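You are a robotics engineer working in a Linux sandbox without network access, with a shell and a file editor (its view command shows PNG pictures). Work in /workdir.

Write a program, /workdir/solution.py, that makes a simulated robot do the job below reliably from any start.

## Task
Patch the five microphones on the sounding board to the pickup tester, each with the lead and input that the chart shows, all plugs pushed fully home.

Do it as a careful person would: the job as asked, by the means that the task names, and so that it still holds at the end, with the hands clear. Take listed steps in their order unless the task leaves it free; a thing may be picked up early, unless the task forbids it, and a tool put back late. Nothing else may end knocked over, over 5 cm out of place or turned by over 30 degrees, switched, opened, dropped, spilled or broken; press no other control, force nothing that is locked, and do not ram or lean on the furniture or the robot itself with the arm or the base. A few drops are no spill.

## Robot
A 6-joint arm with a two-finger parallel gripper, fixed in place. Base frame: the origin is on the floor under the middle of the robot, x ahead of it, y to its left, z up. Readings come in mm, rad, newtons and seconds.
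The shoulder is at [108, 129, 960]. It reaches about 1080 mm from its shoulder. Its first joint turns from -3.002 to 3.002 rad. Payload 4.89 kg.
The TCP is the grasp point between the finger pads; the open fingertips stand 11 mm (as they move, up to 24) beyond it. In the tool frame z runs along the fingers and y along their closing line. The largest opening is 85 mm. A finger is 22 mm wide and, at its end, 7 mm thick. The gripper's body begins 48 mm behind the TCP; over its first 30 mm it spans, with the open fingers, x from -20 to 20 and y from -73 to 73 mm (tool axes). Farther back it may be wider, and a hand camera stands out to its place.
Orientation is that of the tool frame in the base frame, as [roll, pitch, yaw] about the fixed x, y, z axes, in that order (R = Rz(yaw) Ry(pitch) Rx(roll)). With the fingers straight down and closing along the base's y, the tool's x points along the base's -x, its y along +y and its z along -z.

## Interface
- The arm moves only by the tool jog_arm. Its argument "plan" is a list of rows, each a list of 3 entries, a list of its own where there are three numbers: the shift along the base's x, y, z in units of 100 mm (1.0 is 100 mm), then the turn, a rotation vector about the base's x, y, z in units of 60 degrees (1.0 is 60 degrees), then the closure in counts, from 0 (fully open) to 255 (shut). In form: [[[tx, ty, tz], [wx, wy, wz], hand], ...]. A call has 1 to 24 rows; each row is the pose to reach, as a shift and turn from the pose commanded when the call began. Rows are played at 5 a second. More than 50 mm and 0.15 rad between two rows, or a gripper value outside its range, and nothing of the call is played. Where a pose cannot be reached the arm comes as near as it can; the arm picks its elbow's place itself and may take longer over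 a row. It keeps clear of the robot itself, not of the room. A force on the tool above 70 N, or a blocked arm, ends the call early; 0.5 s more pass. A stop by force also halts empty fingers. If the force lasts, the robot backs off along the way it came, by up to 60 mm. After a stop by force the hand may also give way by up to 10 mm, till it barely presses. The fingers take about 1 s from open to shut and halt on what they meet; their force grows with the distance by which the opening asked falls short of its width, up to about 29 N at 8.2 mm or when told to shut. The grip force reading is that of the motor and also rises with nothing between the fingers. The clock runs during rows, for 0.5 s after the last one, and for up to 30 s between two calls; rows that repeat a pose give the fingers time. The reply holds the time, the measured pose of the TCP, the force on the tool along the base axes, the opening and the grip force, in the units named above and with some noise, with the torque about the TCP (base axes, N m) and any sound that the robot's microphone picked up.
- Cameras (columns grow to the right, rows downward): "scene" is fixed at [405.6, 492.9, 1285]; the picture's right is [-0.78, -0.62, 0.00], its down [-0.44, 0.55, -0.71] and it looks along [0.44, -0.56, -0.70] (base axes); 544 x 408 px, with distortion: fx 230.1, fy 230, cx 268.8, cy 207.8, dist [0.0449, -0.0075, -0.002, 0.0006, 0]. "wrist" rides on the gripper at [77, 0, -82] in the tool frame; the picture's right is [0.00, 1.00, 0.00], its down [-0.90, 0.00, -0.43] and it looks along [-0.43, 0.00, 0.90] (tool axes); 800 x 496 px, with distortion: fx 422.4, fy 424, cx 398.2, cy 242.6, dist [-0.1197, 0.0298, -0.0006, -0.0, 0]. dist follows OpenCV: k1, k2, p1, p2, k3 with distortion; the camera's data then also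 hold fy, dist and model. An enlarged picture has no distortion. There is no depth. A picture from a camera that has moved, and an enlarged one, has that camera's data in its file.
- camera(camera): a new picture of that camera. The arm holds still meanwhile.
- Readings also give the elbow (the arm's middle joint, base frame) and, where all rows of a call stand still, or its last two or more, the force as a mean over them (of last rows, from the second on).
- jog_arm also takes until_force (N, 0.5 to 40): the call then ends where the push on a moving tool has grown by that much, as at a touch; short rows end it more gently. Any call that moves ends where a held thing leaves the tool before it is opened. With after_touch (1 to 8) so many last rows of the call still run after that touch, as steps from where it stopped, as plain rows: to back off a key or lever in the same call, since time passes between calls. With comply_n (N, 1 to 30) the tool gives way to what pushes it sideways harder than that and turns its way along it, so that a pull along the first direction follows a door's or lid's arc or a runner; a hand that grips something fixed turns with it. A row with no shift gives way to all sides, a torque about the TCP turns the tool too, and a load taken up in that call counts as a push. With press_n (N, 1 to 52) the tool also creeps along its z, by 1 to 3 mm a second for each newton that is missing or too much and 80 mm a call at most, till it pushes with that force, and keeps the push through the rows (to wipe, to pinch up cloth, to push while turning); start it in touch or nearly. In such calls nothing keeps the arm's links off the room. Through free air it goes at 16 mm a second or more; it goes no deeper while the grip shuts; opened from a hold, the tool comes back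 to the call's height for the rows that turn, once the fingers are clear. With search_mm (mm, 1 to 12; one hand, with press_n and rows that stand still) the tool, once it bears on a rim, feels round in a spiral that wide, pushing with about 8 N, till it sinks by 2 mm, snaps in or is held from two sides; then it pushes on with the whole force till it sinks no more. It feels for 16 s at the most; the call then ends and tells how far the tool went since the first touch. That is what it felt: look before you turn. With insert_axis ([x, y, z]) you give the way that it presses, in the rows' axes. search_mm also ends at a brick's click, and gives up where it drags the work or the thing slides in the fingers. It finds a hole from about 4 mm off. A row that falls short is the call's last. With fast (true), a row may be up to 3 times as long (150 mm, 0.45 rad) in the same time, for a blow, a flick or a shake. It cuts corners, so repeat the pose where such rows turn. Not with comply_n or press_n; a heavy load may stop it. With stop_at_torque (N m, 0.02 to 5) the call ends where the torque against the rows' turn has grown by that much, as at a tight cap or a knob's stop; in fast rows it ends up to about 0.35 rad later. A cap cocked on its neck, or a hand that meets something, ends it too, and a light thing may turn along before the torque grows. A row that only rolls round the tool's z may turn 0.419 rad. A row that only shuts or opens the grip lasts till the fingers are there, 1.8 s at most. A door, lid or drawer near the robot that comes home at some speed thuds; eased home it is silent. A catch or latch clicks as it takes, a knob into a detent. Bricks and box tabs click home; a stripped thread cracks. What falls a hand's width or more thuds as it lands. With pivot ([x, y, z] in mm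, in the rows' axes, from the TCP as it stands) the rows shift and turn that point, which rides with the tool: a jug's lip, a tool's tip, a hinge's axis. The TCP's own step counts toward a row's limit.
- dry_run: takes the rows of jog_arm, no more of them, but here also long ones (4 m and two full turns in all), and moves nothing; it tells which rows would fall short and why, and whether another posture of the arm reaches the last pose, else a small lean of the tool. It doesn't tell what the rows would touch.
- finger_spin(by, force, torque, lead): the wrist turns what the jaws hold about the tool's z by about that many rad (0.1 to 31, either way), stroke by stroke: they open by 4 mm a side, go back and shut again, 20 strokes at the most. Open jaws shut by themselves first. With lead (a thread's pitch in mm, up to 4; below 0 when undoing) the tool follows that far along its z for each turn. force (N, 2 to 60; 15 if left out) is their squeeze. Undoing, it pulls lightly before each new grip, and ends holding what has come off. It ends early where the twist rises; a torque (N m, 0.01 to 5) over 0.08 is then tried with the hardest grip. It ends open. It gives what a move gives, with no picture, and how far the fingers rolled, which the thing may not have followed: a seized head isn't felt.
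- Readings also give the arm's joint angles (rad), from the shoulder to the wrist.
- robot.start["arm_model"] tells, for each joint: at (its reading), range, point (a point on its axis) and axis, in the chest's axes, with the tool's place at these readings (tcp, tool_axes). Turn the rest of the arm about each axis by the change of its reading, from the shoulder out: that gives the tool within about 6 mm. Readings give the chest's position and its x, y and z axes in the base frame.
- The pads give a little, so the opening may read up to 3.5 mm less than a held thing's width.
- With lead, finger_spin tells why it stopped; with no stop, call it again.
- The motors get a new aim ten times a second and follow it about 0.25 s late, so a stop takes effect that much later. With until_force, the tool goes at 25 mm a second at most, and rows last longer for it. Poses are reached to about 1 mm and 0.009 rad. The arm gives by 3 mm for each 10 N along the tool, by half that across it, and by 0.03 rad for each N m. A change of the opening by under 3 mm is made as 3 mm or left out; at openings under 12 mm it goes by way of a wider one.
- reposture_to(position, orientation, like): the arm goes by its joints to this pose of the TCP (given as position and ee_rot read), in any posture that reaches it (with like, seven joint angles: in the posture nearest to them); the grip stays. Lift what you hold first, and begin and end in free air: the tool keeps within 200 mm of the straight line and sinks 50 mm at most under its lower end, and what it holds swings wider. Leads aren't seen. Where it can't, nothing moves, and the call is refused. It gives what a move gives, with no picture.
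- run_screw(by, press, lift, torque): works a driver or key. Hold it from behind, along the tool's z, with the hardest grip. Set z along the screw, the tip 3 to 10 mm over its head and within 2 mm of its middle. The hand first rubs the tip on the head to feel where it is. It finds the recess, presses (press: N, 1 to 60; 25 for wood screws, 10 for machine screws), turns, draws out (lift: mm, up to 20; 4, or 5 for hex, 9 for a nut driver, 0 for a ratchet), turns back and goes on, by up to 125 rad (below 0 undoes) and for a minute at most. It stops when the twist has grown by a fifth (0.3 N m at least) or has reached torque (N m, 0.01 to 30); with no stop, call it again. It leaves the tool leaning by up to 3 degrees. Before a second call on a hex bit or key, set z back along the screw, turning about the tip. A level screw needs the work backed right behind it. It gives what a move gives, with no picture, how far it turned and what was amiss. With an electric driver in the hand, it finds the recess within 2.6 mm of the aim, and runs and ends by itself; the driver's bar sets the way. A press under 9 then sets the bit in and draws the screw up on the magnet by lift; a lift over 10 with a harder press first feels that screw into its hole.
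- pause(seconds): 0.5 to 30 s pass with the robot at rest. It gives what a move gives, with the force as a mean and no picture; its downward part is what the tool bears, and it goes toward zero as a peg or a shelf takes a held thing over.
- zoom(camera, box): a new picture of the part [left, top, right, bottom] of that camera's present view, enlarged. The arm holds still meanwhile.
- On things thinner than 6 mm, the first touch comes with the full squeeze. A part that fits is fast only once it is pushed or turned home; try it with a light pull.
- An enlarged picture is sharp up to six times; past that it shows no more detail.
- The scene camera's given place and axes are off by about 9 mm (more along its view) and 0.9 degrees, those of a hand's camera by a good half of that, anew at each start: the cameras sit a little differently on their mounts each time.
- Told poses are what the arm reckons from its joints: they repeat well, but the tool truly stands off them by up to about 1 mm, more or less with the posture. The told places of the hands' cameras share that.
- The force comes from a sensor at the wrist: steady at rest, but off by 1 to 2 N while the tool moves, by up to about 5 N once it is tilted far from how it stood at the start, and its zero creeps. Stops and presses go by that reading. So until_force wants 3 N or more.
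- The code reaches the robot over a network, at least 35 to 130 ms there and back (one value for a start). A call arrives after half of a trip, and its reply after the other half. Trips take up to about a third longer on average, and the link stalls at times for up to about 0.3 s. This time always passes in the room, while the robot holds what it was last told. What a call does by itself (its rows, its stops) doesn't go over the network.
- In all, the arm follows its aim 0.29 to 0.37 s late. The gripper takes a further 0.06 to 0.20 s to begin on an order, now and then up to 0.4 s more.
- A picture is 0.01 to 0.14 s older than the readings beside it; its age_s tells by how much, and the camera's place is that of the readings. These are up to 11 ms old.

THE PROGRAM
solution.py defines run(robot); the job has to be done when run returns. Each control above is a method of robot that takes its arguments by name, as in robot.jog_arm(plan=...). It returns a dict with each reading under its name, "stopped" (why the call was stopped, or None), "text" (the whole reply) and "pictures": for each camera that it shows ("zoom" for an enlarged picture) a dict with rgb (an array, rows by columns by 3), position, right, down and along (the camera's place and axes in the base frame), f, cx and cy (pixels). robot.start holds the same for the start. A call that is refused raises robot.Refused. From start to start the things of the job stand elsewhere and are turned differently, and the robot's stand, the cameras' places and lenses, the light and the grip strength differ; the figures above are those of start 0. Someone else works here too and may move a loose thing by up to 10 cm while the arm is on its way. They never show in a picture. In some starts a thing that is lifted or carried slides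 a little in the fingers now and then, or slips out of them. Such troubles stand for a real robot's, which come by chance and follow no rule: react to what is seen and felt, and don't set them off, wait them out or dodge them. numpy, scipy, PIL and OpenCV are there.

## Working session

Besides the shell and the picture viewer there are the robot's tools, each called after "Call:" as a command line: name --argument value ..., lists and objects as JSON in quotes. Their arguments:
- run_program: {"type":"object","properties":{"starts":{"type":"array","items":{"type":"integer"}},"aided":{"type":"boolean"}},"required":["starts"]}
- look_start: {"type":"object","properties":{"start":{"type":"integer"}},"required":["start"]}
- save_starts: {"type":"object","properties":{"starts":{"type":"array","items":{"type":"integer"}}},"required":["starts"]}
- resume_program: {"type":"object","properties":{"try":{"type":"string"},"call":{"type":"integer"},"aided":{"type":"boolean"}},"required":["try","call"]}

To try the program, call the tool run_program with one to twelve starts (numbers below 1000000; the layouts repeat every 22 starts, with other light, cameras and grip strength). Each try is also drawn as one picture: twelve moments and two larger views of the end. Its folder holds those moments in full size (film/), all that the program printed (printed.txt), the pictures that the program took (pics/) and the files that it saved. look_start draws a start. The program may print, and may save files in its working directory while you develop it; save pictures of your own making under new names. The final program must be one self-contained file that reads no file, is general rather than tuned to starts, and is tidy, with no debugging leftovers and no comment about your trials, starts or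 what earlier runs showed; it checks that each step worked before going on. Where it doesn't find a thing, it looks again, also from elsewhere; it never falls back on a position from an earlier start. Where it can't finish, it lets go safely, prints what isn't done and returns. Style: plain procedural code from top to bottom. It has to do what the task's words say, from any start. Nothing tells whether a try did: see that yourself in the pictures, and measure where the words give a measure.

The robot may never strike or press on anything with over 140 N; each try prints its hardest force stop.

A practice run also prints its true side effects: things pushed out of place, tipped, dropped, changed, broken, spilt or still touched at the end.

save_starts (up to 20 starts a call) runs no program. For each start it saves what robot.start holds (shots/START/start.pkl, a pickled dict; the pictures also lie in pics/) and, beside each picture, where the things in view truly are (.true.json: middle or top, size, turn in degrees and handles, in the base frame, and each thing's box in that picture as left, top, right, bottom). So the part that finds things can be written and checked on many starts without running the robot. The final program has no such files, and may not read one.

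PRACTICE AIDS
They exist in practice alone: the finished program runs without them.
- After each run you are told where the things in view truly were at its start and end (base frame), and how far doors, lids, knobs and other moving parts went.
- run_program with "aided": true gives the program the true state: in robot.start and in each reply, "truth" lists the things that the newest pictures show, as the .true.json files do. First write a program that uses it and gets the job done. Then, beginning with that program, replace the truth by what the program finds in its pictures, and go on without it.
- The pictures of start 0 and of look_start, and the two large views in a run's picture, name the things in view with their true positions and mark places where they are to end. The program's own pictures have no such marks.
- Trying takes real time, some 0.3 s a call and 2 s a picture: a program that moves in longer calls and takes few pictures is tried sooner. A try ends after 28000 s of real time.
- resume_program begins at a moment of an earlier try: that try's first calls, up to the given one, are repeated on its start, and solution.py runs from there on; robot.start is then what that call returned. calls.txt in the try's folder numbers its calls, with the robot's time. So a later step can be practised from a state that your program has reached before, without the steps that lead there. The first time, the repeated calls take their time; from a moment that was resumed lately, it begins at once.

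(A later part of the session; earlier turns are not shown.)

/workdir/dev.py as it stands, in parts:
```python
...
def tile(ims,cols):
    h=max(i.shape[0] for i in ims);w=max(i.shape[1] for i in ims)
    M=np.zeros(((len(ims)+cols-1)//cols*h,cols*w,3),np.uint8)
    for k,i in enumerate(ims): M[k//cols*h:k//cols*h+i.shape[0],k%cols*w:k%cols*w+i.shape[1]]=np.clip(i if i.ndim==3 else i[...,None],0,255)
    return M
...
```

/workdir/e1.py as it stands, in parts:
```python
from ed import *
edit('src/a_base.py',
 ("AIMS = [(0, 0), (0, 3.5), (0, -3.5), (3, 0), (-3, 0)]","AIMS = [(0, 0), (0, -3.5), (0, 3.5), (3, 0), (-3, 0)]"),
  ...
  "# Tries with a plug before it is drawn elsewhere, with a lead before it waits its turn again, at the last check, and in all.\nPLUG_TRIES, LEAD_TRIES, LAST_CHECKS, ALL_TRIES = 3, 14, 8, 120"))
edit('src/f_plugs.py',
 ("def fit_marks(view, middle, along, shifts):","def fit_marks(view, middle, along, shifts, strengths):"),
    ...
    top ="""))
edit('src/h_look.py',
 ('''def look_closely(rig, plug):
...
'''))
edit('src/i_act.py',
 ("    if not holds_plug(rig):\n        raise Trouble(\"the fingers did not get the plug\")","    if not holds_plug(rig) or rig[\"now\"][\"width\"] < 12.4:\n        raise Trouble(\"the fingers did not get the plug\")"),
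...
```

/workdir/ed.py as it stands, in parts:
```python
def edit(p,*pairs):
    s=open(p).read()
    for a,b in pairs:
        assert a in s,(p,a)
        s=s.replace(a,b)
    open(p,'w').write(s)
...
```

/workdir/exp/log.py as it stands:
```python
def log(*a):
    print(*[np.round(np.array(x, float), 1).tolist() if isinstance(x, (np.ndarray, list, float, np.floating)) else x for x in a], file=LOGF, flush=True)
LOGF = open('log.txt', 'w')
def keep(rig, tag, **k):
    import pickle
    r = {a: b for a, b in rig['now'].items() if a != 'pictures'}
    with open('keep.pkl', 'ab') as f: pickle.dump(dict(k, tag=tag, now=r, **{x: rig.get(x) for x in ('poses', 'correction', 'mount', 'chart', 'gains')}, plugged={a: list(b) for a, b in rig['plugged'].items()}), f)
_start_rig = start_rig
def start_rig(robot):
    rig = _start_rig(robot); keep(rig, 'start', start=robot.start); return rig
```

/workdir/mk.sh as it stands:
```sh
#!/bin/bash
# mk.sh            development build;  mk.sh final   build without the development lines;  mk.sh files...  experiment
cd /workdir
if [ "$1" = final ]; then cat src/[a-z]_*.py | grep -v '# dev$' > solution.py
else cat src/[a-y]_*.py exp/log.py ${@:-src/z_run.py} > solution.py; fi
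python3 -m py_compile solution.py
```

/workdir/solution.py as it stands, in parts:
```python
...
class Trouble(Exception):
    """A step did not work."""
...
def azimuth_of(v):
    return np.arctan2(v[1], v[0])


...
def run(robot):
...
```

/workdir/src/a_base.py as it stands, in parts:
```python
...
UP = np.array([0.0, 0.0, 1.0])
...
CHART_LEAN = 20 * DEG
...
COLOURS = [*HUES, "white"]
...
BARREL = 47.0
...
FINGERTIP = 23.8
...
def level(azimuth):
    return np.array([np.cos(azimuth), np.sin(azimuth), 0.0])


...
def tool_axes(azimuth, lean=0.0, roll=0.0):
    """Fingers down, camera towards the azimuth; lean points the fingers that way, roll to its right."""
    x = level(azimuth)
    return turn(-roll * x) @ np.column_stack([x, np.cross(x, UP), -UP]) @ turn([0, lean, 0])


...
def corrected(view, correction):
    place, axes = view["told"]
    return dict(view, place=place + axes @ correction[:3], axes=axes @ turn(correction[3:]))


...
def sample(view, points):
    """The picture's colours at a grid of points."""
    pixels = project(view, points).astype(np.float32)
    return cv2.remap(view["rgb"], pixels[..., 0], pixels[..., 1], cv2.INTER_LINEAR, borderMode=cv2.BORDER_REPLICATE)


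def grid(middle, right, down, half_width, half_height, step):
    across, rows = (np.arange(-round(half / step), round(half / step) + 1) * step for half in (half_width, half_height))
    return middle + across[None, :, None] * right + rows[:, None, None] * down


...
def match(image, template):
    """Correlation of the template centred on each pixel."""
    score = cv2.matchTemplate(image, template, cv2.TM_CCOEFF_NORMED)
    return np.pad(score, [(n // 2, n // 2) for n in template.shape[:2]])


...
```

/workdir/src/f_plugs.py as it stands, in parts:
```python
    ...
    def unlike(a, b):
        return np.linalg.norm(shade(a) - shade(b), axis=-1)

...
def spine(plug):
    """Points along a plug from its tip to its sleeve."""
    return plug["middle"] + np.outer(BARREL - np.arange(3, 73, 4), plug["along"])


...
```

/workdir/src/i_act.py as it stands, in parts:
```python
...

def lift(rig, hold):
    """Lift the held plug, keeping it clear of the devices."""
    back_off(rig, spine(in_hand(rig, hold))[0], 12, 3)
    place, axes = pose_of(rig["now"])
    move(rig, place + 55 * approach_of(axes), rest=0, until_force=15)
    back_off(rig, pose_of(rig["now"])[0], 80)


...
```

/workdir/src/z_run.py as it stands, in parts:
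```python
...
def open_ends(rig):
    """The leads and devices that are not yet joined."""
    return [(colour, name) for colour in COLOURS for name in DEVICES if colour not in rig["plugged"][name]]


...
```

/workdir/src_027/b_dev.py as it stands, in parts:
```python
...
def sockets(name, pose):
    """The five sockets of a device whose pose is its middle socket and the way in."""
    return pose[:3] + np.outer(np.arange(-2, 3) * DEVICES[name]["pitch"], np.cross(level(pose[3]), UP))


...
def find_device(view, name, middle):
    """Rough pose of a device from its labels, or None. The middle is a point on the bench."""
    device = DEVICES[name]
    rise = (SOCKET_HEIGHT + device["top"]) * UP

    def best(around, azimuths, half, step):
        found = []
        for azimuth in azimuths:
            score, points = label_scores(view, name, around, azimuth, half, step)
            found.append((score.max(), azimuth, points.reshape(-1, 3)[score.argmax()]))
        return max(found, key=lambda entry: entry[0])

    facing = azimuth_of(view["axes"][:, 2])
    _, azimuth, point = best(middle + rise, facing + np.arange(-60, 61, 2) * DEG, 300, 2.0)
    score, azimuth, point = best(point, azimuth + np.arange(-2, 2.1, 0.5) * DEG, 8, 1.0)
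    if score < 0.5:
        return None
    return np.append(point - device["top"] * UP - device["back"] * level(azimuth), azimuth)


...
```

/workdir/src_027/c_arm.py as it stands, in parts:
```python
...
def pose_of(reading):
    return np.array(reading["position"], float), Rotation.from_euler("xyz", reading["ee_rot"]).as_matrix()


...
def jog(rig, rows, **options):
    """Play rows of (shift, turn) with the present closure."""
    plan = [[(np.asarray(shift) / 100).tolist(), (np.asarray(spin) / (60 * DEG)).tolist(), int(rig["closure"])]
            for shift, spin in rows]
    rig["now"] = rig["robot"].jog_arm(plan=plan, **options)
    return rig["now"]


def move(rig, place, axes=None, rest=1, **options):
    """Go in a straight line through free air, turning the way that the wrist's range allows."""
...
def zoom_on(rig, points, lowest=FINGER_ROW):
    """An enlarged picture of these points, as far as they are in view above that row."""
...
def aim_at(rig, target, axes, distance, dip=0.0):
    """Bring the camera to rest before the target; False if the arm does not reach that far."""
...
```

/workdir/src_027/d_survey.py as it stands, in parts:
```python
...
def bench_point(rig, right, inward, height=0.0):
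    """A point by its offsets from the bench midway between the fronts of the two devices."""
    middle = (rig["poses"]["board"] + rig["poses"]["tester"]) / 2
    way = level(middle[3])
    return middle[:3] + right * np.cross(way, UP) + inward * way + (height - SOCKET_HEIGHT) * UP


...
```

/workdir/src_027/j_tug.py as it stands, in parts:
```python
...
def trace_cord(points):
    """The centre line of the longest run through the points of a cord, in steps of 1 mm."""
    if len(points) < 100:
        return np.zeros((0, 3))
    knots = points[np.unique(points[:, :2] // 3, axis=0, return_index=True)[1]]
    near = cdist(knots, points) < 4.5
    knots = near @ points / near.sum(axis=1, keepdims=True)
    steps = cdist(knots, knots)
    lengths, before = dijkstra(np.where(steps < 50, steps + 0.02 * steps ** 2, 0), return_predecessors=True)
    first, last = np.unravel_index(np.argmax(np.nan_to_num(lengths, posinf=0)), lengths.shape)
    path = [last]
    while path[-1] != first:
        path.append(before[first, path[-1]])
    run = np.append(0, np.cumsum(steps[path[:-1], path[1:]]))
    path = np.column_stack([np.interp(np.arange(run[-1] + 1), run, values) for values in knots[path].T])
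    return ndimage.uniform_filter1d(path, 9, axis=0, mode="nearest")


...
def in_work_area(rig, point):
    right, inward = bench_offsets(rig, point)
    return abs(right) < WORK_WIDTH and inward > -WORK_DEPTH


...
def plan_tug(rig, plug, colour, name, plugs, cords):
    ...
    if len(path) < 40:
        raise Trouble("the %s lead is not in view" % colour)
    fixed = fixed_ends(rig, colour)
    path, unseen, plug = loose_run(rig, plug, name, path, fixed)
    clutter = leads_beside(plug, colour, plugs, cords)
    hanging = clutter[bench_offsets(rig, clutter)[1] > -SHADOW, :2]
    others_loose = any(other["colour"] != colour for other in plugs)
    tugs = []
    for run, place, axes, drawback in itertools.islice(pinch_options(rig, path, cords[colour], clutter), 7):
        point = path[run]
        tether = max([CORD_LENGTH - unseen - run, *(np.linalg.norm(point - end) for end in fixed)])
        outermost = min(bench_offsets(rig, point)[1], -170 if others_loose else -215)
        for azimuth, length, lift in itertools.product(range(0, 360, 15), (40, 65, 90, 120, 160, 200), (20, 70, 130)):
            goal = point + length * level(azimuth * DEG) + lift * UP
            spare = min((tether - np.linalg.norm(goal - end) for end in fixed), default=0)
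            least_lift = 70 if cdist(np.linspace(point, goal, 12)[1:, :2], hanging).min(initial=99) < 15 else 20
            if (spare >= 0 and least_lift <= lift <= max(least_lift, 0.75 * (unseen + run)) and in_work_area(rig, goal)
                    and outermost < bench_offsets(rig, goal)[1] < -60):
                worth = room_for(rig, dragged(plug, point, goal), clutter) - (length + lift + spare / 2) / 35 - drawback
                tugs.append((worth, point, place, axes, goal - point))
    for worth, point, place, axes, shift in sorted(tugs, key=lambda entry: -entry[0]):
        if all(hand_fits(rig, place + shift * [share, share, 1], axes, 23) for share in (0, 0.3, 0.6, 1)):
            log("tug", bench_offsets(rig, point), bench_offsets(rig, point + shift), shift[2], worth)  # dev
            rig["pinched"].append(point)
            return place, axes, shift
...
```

```bash
cd /workdir && cat > e2.py <<'EOF'
from ed import *
edit('src/b_dev.py',
 ('    facing = azimuth_of(view["axes"][:, 2])\n','    sight = azimuth_of(view["axes"][:, 2])\n'),
 ("best(middle + rise, facing + np","best(middle + rise, sight + np"))
edit('src/i_act.py',("def lift(rig, hold):","def lift_plug(rig, hold):"),("        lift(rig, hold)","        lift_plug(rig, hold)"))
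edit('src/j_tug.py',
 ("    run = np.append(0, np.cumsum","    travel = np.append(0, np.cumsum"),
 ("np.interp(np.arange(run[-1] + 1), run, values)","np.interp(np.arange(travel[-1] + 1), travel, values)"),
 ("for run, place, axes, drawback in","for index, place, axes, drawback in"),
 ("point = path[run]","point = path[index]"),("CORD_LENGTH - unseen - run,","CORD_LENGTH - unseen - index,"),("0.75 * (unseen + run)","0.75 * (unseen + index)"))
edit('src/c_arm.py',
 ('''    rig["now"] = rig["robot"].jog_arm(plan=plan, **options)
''','''    try:
        rig["now"] = rig["robot"].jog_arm(plan=plan, **options)
    except rig["robot"].Refused as refusal:
        raise Trouble("the move was refused: %s" % refusal)
'''))
EOF
python3 e2.py; ./mk.sh final; awk 'length>120{print FNR": "length": "$0}' solution.py
```

```text
38: 123: # The spots at which the chart is looked for (right of and behind the devices' middle), and how it leans and may be turned.
60: 126: PLUG_MARKS = [(7.0, 3.175, "line", 1.5), (35.0, 7.0, "step", 0.3), (63.0, 5.8, "darker", 1.0), (72.85, 2.95, "brighter", 1.0)]
81: 124: # Tries with a plug before it is drawn elsewhere, with a lead before it waits its turn again, at the last check, and in all.
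94: 122:     "3": [[-24, -27, -15, -39, 0, -43, 16, -39, 23, -25, 16, -8, -5, -2, 18, 4, 26, 21, 18, 38, 0, 43, -17, 39, -26, 26]],
281: 123:     scores = [match(sample(view, grid(socket, right, -UP, 9.5 + slack, 9.5 + slack, step))[..., :2].mean(axis=2), template)
310: 122:         result = [x[:3] / 5.0, x[3:6] / 0.01, (x[6:] - guess[6:]) / np.tile([20, 20, 5, 0.05], 2), [(x[8] - x[12]) / 0.3]]
431: 121:     lens = corrected(dict(rig["lens"], told=(place + axes @ rig["mount"][0], axes @ rig["mount"][1])), rig["correction"])
499: 121:     """See the sockets with the hand in very different attitudes, and fit camera and devices to that; True if it fits."""
532: 124:     fits = [np.clip(1.6 - abs((hue - middle + 180) % 360 - 180) / spread, 0, 1) * np.clip((saturation - least) / 0.12, 0, 1)
560: 127:     image = sample(view, grid(middle, np.cross(back, UP), -np.cos(CHART_LEAN) * UP - np.sin(CHART_LEAN) * back, 400, 220, 1.2))
629: 122:     metal = np.minimum(unlike(shaft[:, 1:4], shaft[:, :1]).mean(axis=1), unlike(shaft[:, 1:4], shaft[:, 4:]).mean(axis=1))
662: 125:             found.append(dict(colour=COLOURS[colour], middle=np.append(pose[:2], height), along=level(pose[2]), score=score))
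689: 121:         shades = np.log(sample(view, middle + (BARREL - length - shifts)[:, None, None] * along + arc) + 15).mean(axis=1)
834: 129:             options.append(dict(place=point - (FINGERTIP - depth) * axes[:, 2], axes=axes, opening=opening, bite=bite, cost=cost,
885: 127:     """How much room a lying plug has, up to what is plenty: for the fingers, and from the cords that hang near the devices."""
890: 122:                cdist(top, clutter).min(initial=99) - 5, cdist(spine(plug)[:, :2], hanging[:, :2]).min(initial=99) - 5, 15)
911: 123:         plugs = [plug for plug in plugs if cdist([plug["middle"]], seen).min() > 8 or plug["along"] @ other["along"] < 0.8]
921: 122:     if not any(aim_at(rig, bench_point(rig, 0, -125), tool_axes(facing(rig) + swing, 33 * DEG, roll * DEG), 470, 12 * DEG)
931: 121:     """The plug as it lies now, seen from straight above, and the clutter around it, with the other plugs seen before."""
933: 124:         if not any(aim_at(rig, plug["middle"], tool_axes(azimuth_of(plug["along"]) + twist * DEG, lean * DEG), 250, 9 * DEG)
992: 127:     view = zoom_on(rig, grid(plug["middle"] + 8 * plug["along"], plug["along"], pose_of(rig["now"])[1][:, 1], 56, 28, 28), 495)
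1129: 122:     """The tool's pose for laying a plug down again: near where it was taken, and as free of the other leads as can be."""
1245: 129:         lines[colour], shown[colour] = (np.vstack([part, *spines])[:, :2] for part in (trace_cord(cords[colour]), cords[colour]))
1329: 121:             if (spare >= 0 and least_lift <= lift <= max(least_lift, 0.75 * (unseen + index)) and in_work_area(rig, goal)
1483: 123:         print("not done:", ", ".join("%s lead to the %s" % end for end in open_ends(rig)) or "the last check of the plugs")
```

```bash
cd /workdir && cat > e3.py <<'EOF'
from ed import *
edit('src/a_base.py',
 ("# The spots at which the chart is looked for (right of and behind the devices' middle), and how it leans and may be turned.",
  "# Where the chart is looked for (right of and behind the devices' middle), and how it leans and may be turned."),
 ('''(7.0, 3.175, "line", 1.5), (35.0, 7.0, "step", 0.3), (63.0''','''(7.0, 3.175, "line", 1.5), (35.0, 7.0, "step", 0.3),\n              (63.0'''),
 ("# Tries with a plug before it is drawn elsewhere, with a lead before it waits its turn again, at the last check, and in all.",
  "# Tries with a plug before it is drawn elsewhere, with a lead before it waits its turn, at the last check, and in all."),
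 ("16, -8, -5, -2, 18, 4, 26, 21","16, -8, -5, -2],\n          [-5, -2, 18, 4, 26, 21"))
edit('src/b_dev.py',
 ('''    scores = [match(sample(view, grid(socket, right, -UP, 9.5 + slack, 9.5 + slack, step))[..., :2].mean(axis=2), template)
              for socket in sockets(name, pose)]
''','''    faces = [sample(view, grid(socket, right, -UP, 9.5 + slack, 9.5 + slack, step)) for socket in sockets(name, pose)]
    scores = [match(face[..., :2].mean(axis=2), template) for face in faces]
'''),
 ("np.tile([20, 20, 5, 0.05], 2), [(x[8]","np.tile([20, 20, 5, 0.05], 2),\n                  [(x[8]"))
edit('src/c_arm.py',
 ('''    lens = corrected(dict(rig["lens"], told=(place + axes @ rig["mount"][0], axes @ rig["mount"][1])), rig["correction"])
''','''    told = (place + axes @ rig["mount"][0], axes @ rig["mount"][1])
    lens = corrected(dict(rig["lens"], told=told), rig["correction"])
'''),('''% refusal)''','''% refusal) from refusal'''))
edit('src/d_survey.py',("See the sockets with the hand in very different attitudes, and fit camera and devices to that; True if it fits.",
 "See the sockets with the hand in very different attitudes, and fit camera and devices; True if they fit."))
edit('src/e_chart.py',
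 ("/ spread, 0, 1) * np.clip((saturation - least) / 0.12, 0, 1)\n            for","/ spread, 0, 1)\n            * np.clip((saturation - least) / 0.12, 0, 1) for"),
 ('''    image = sample(view, grid(middle, np.cross(back, UP), -np.cos(CHART_LEAN) * UP - np.sin(CHART_LEAN) * back, 400, 220, 1.2))
''','''    down = -np.cos(CHART_LEAN) * UP - np.sin(CHART_LEAN) * back
    image = sample(view, grid(middle, np.cross(back, UP), down, 400, 220, 1.2))
'''))
edit('src/f_plugs.py',
 ("np.minimum(unlike(shaft[:, 1:4], shaft[:, :1]).mean(axis=1), unlike(shaft[:, 1:4], shaft[:, 4:]).mean(axis=1))",
  "np.minimum(*(unlike(shaft[:, 1:4], beside).mean(axis=1) for beside in (shaft[:, :1], shaft[:, 4:])))"),
 ('''            found.append(dict(colour=COLOURS[colour], middle=np.append(pose[:2], height), along=level(pose[2]), score=score))
''','''            middle = np.append(pose[:2], height)
            found.append(dict(colour=COLOURS[colour], middle=middle, along=level(pose[2]), score=score))
'''),
 ('''        shades = np.log(sample(view, middle + (BARREL - length - shifts)[:, None, None] * along + arc) + 15).mean(axis=1)
''','''        points = middle + (BARREL - length - shifts)[:, None, None] * along + arc
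        shades = np.log(sample(view, points) + 15).mean(axis=1)
'''))
edit('src/g_plan.py',
 ('''opening=opening, bite=bite, cost=cost,
                                info=(twist, lean, roll, spot),  # dev
                                hold=((FINGERTIP - depth) * UP + (spot - BARREL) * along, along)))
''','''opening=opening,
                                info=(twist, lean, roll, spot),  # dev
                                hold=((FINGERTIP - depth) * UP + (spot - BARREL) * along, along), bite=bite, cost=cost))
'''))
edit('src/h_look.py',
 ("How much room a lying plug has, up to what is plenty: for the fingers, and from the cords that hang near the devices.",
  "How much room a lying plug has, up to what is plenty: for the fingers, and from the cords that hang."),
 ('''               cdist(top, clutter).min(initial=99) - 5, cdist(spine(plug)[:, :2], hanging[:, :2]).min(initial=99) - 5, 15)
''','''               cdist(top, clutter).min(initial=20) - 5, cdist(spine(plug)[:, :2], hanging[:, :2]).min(initial=20) - 5)
'''),
 ('''        plugs = [plug for plug in plugs if cdist(''','''        plugs = [plug for plug in plugs\n                 if cdist('''),
 ('''    if not any(aim_at(rig, bench_point(rig, 0, -125), tool_axes(''','''    middle = bench_point(rig, 0, -125)
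    if not any(aim_at(rig, middle, tool_axes('''),
 ("The plug as it lies now, seen from straight above, and the clutter around it, with the other plugs seen before.",
  "The plug as it lies now, seen from straight above, and the clutter around it, including the other plugs."),
 ('''        if not any(aim_at(rig, plug["middle"], tool_axes(azimuth_of(plug["along"]) + twist''','''        azimuth = azimuth_of(plug["along"])
        if not any(aim_at(rig, plug["middle"], tool_axes(azimuth + twist'''))
edit('src/i_act.py',
 ('''    view = zoom_on(rig, grid(plug["middle"] + 8 * plug["along"], plug["along"], pose_of(rig["now"])[1][:, 1], 56, 28, 28), 495)
''','''    across = pose_of(rig["now"])[1][:, 1]
    view = zoom_on(rig, grid(plug["middle"] + 8 * plug["along"], plug["along"], across, 56, 28, 28), lowest=495)
'''),
 ("The tool's pose for laying a plug down again: near where it was taken, and as free of the other leads as can be.",
  "The tool's pose for laying a plug down again: near where it was taken, and free of the other leads."))
edit('src/j_tug.py',
 ('''        lines[colour], shown[colour] = (np.vstack([part, *spines])[:, :2] for part in (trace_cord(cords[colour]), cords[colour]))
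''','''        lines[colour] = np.vstack([trace_cord(cords[colour]), *spines])[:, :2]
        shown[colour] = np.vstack([cords[colour], *spines])[:, :2]
'''),
 (''' * (unseen + index)) and in_work_area(rig, goal)
                    and outermost''',''' * (unseen + index))
                    and in_work_area(rig, goal) and outermost'''))
edit('src/z_run.py',
 ('''        print("not done:", ", ".join("%s lead to the %s" % end for end in open_ends(rig)) or "the last check of the plugs")
''','''        missing = ", ".join("%s lead to the %s" % end for end in open_ends(rig))
        print("not done:", missing or "not all plugs were seen to be home")
'''))
EOF
python3 e3.py; ./mk.sh final; awk 'length>120{print FNR": "length": "$0}' solution.py; python3 - <<'EOF'
import re
s=open('/workdir/solution.py').read()
# blank lines before top-level defs and section rules
L=s.split('\n')
for i,l in enumerate(L):
    if (l.startswith('def ') or l.startswith('class ') or l.startswith('# ----')) and not (L[i-1]=='' and (L[i-2]=='' or L[i-2].startswith('# ----')) and L[i-3]!=''  or L[i-2].startswith('# ----')): print(i+1,l)
print([ (i+1,l) for i,l in enumerate(L) if l.startswith('# ----')])
print(repr(s[-60:]))
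EOF
```

```text
[(106, '# ------------------------------------------------------------------ geometry'), (134, '# ------------------------------------------------------------------- pictures'), (227, '# -------------------------------------------------- the board and the tester'), (325, '# -------------------------------------------------------------------- the arm'), (459, '# ----------------------------------------------------------------- the survey'), (529, '# ------------------------------------------------------------------ the chart'), (596, '# ------------------------------------------------------------------ the plugs'), (766, '# ---------------------------------------------------------- planning a grasp'), (873, '# ------------------------------------------------------------ finding the leads'), (981, '# ------------------------------------------------------------ handling a plug'), (1231, '# ------------------------------------------------- drawing a plug into the open'), (1378, '# -------------------------------------------------------------------- the job')]
'ot done:", missing or "not all plugs were seen to be home")\n'
```

```bash
cd /workdir && sed -i 's/^# ------------------------------------------------------------------ geometry/# ------------------------------------------------------------------- geometry/' src/a_base.py && python3 - <<'EOF'
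import glob,re
for f in glob.glob('/workdir/src/*.py'):
    s=open(f).read()
    s2=re.sub(r'^# -+ (.*)$',lambda m:'# '+'-'*(76-len(m.group(1)))+' '+m.group(1),s,flags=re.M)
    open(f,'w').write(s2)
EOF
cat > exp/x.py <<'EOF'
_enter = enter; _n = [0]
def enter(*a):
    _n[0] += 1
    if _n[0] == 2: raise Trouble("forced")
    return _enter(*a)
EOF
python3 res.py 027_start119 504 12 exp/x.py
```

```text
['228', '504.0', 's', 'jog_arm']
```

Call:
resume_program --try "027_start119" --call 228

```text
start 119: the program ran to its end; ended at 803 s after 139 calls; force stops 0; side effects: none; picture: runs/033_start119/film.png
truly, at the start (base frame, mm): red patch lead middle [620.0, 428.0, 743.0]; red jack plug middle [451.0, 262.0, 747.0], turned -50.0 degrees; red jack plug middle [790.0, 592.0, 747.0], turned -49.0 degrees; white patch lead middle [716.0, 395.0, 743.0]; white jack plug middle [551.0, 225.0, 747.0], turned -49.0 degrees; white jack plug middle [883.0, 563.0, 747.0], turned -48.0 degrees; green patch lead middle [564.0, 524.0, 743.0]; green jack plug middle [385.0, 369.0, 747.0], turned -54.0 degrees; green jack plug middle [744.0, 677.0, 747.0], turned -53.0 degrees; yellow patch lead middle [671.0, 410.0, 743.0]; yellow jack plug middle [501.0, 245.0, 747.0], turned -50.0 degrees; yellow jack plug middle [842.0, 573.0, 747.0], turned -50.0 degrees; blue patch lead middle [593.0, 460.0, 743.0]; blue jack plug middle [427.0, 292.0, 747.0], turned -49.0 degrees; blue jack plug middle [761.0, 627.0, 747.0], turned -49.0 degrees; patch chart middle [350.0, 721.0, 873.0], turned 52.0 degrees
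truly, at the end (base frame, mm): red patch lead middle [540.0, 416.0, 770.0]; red jack plug middle [364.0, 374.0, 786.0], turned 65.0 degrees; red jack plug middle [589.0, 599.0, 786.0], turned 45.0 degrees; white patch lead middle [560.0, 406.0, 761.0]; white jack plug middle [560.0, 571.0, 786.0], turned 44.0 degrees; green patch lead middle [604.0, 507.0, 766.0]; green jack plug middle [673.0, 684.0, 786.0], turned -134.0 degrees; yellow patch lead middle [620.0, 463.0, 764.0]; yellow jack plug middle [457.0, 468.0, 786.0], turned 48.0 degrees; yellow jack plug middle [617.0, 627.0, 786.0], turned 52.0 degrees; blue patch lead middle [614.0, 546.0, 767.0]; blue jack plug middle [488.0, 499.0, 786.0], turned -135.0 degrees; blue jack plug middle [645.0, 656.0, 786.0], turned 26.0 degrees; piezo ring middle [820.0, 786.0, 747.0], turned 45.0 degrees; red scrap tray middle [763.0, 863.0, 752.0], turned 45.0 degrees; patch chart middle [350.0, 721.0, 873.0], turned 52.0 degrees
the red plug stands 3.9 mm out of the tester
trying again: forced
red lead is in the tester
yellow lead is in the board
yellow lead is in the tester
True []
```

```bash
cd /workdir && ./mk.sh
```

```text
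(no output)
```

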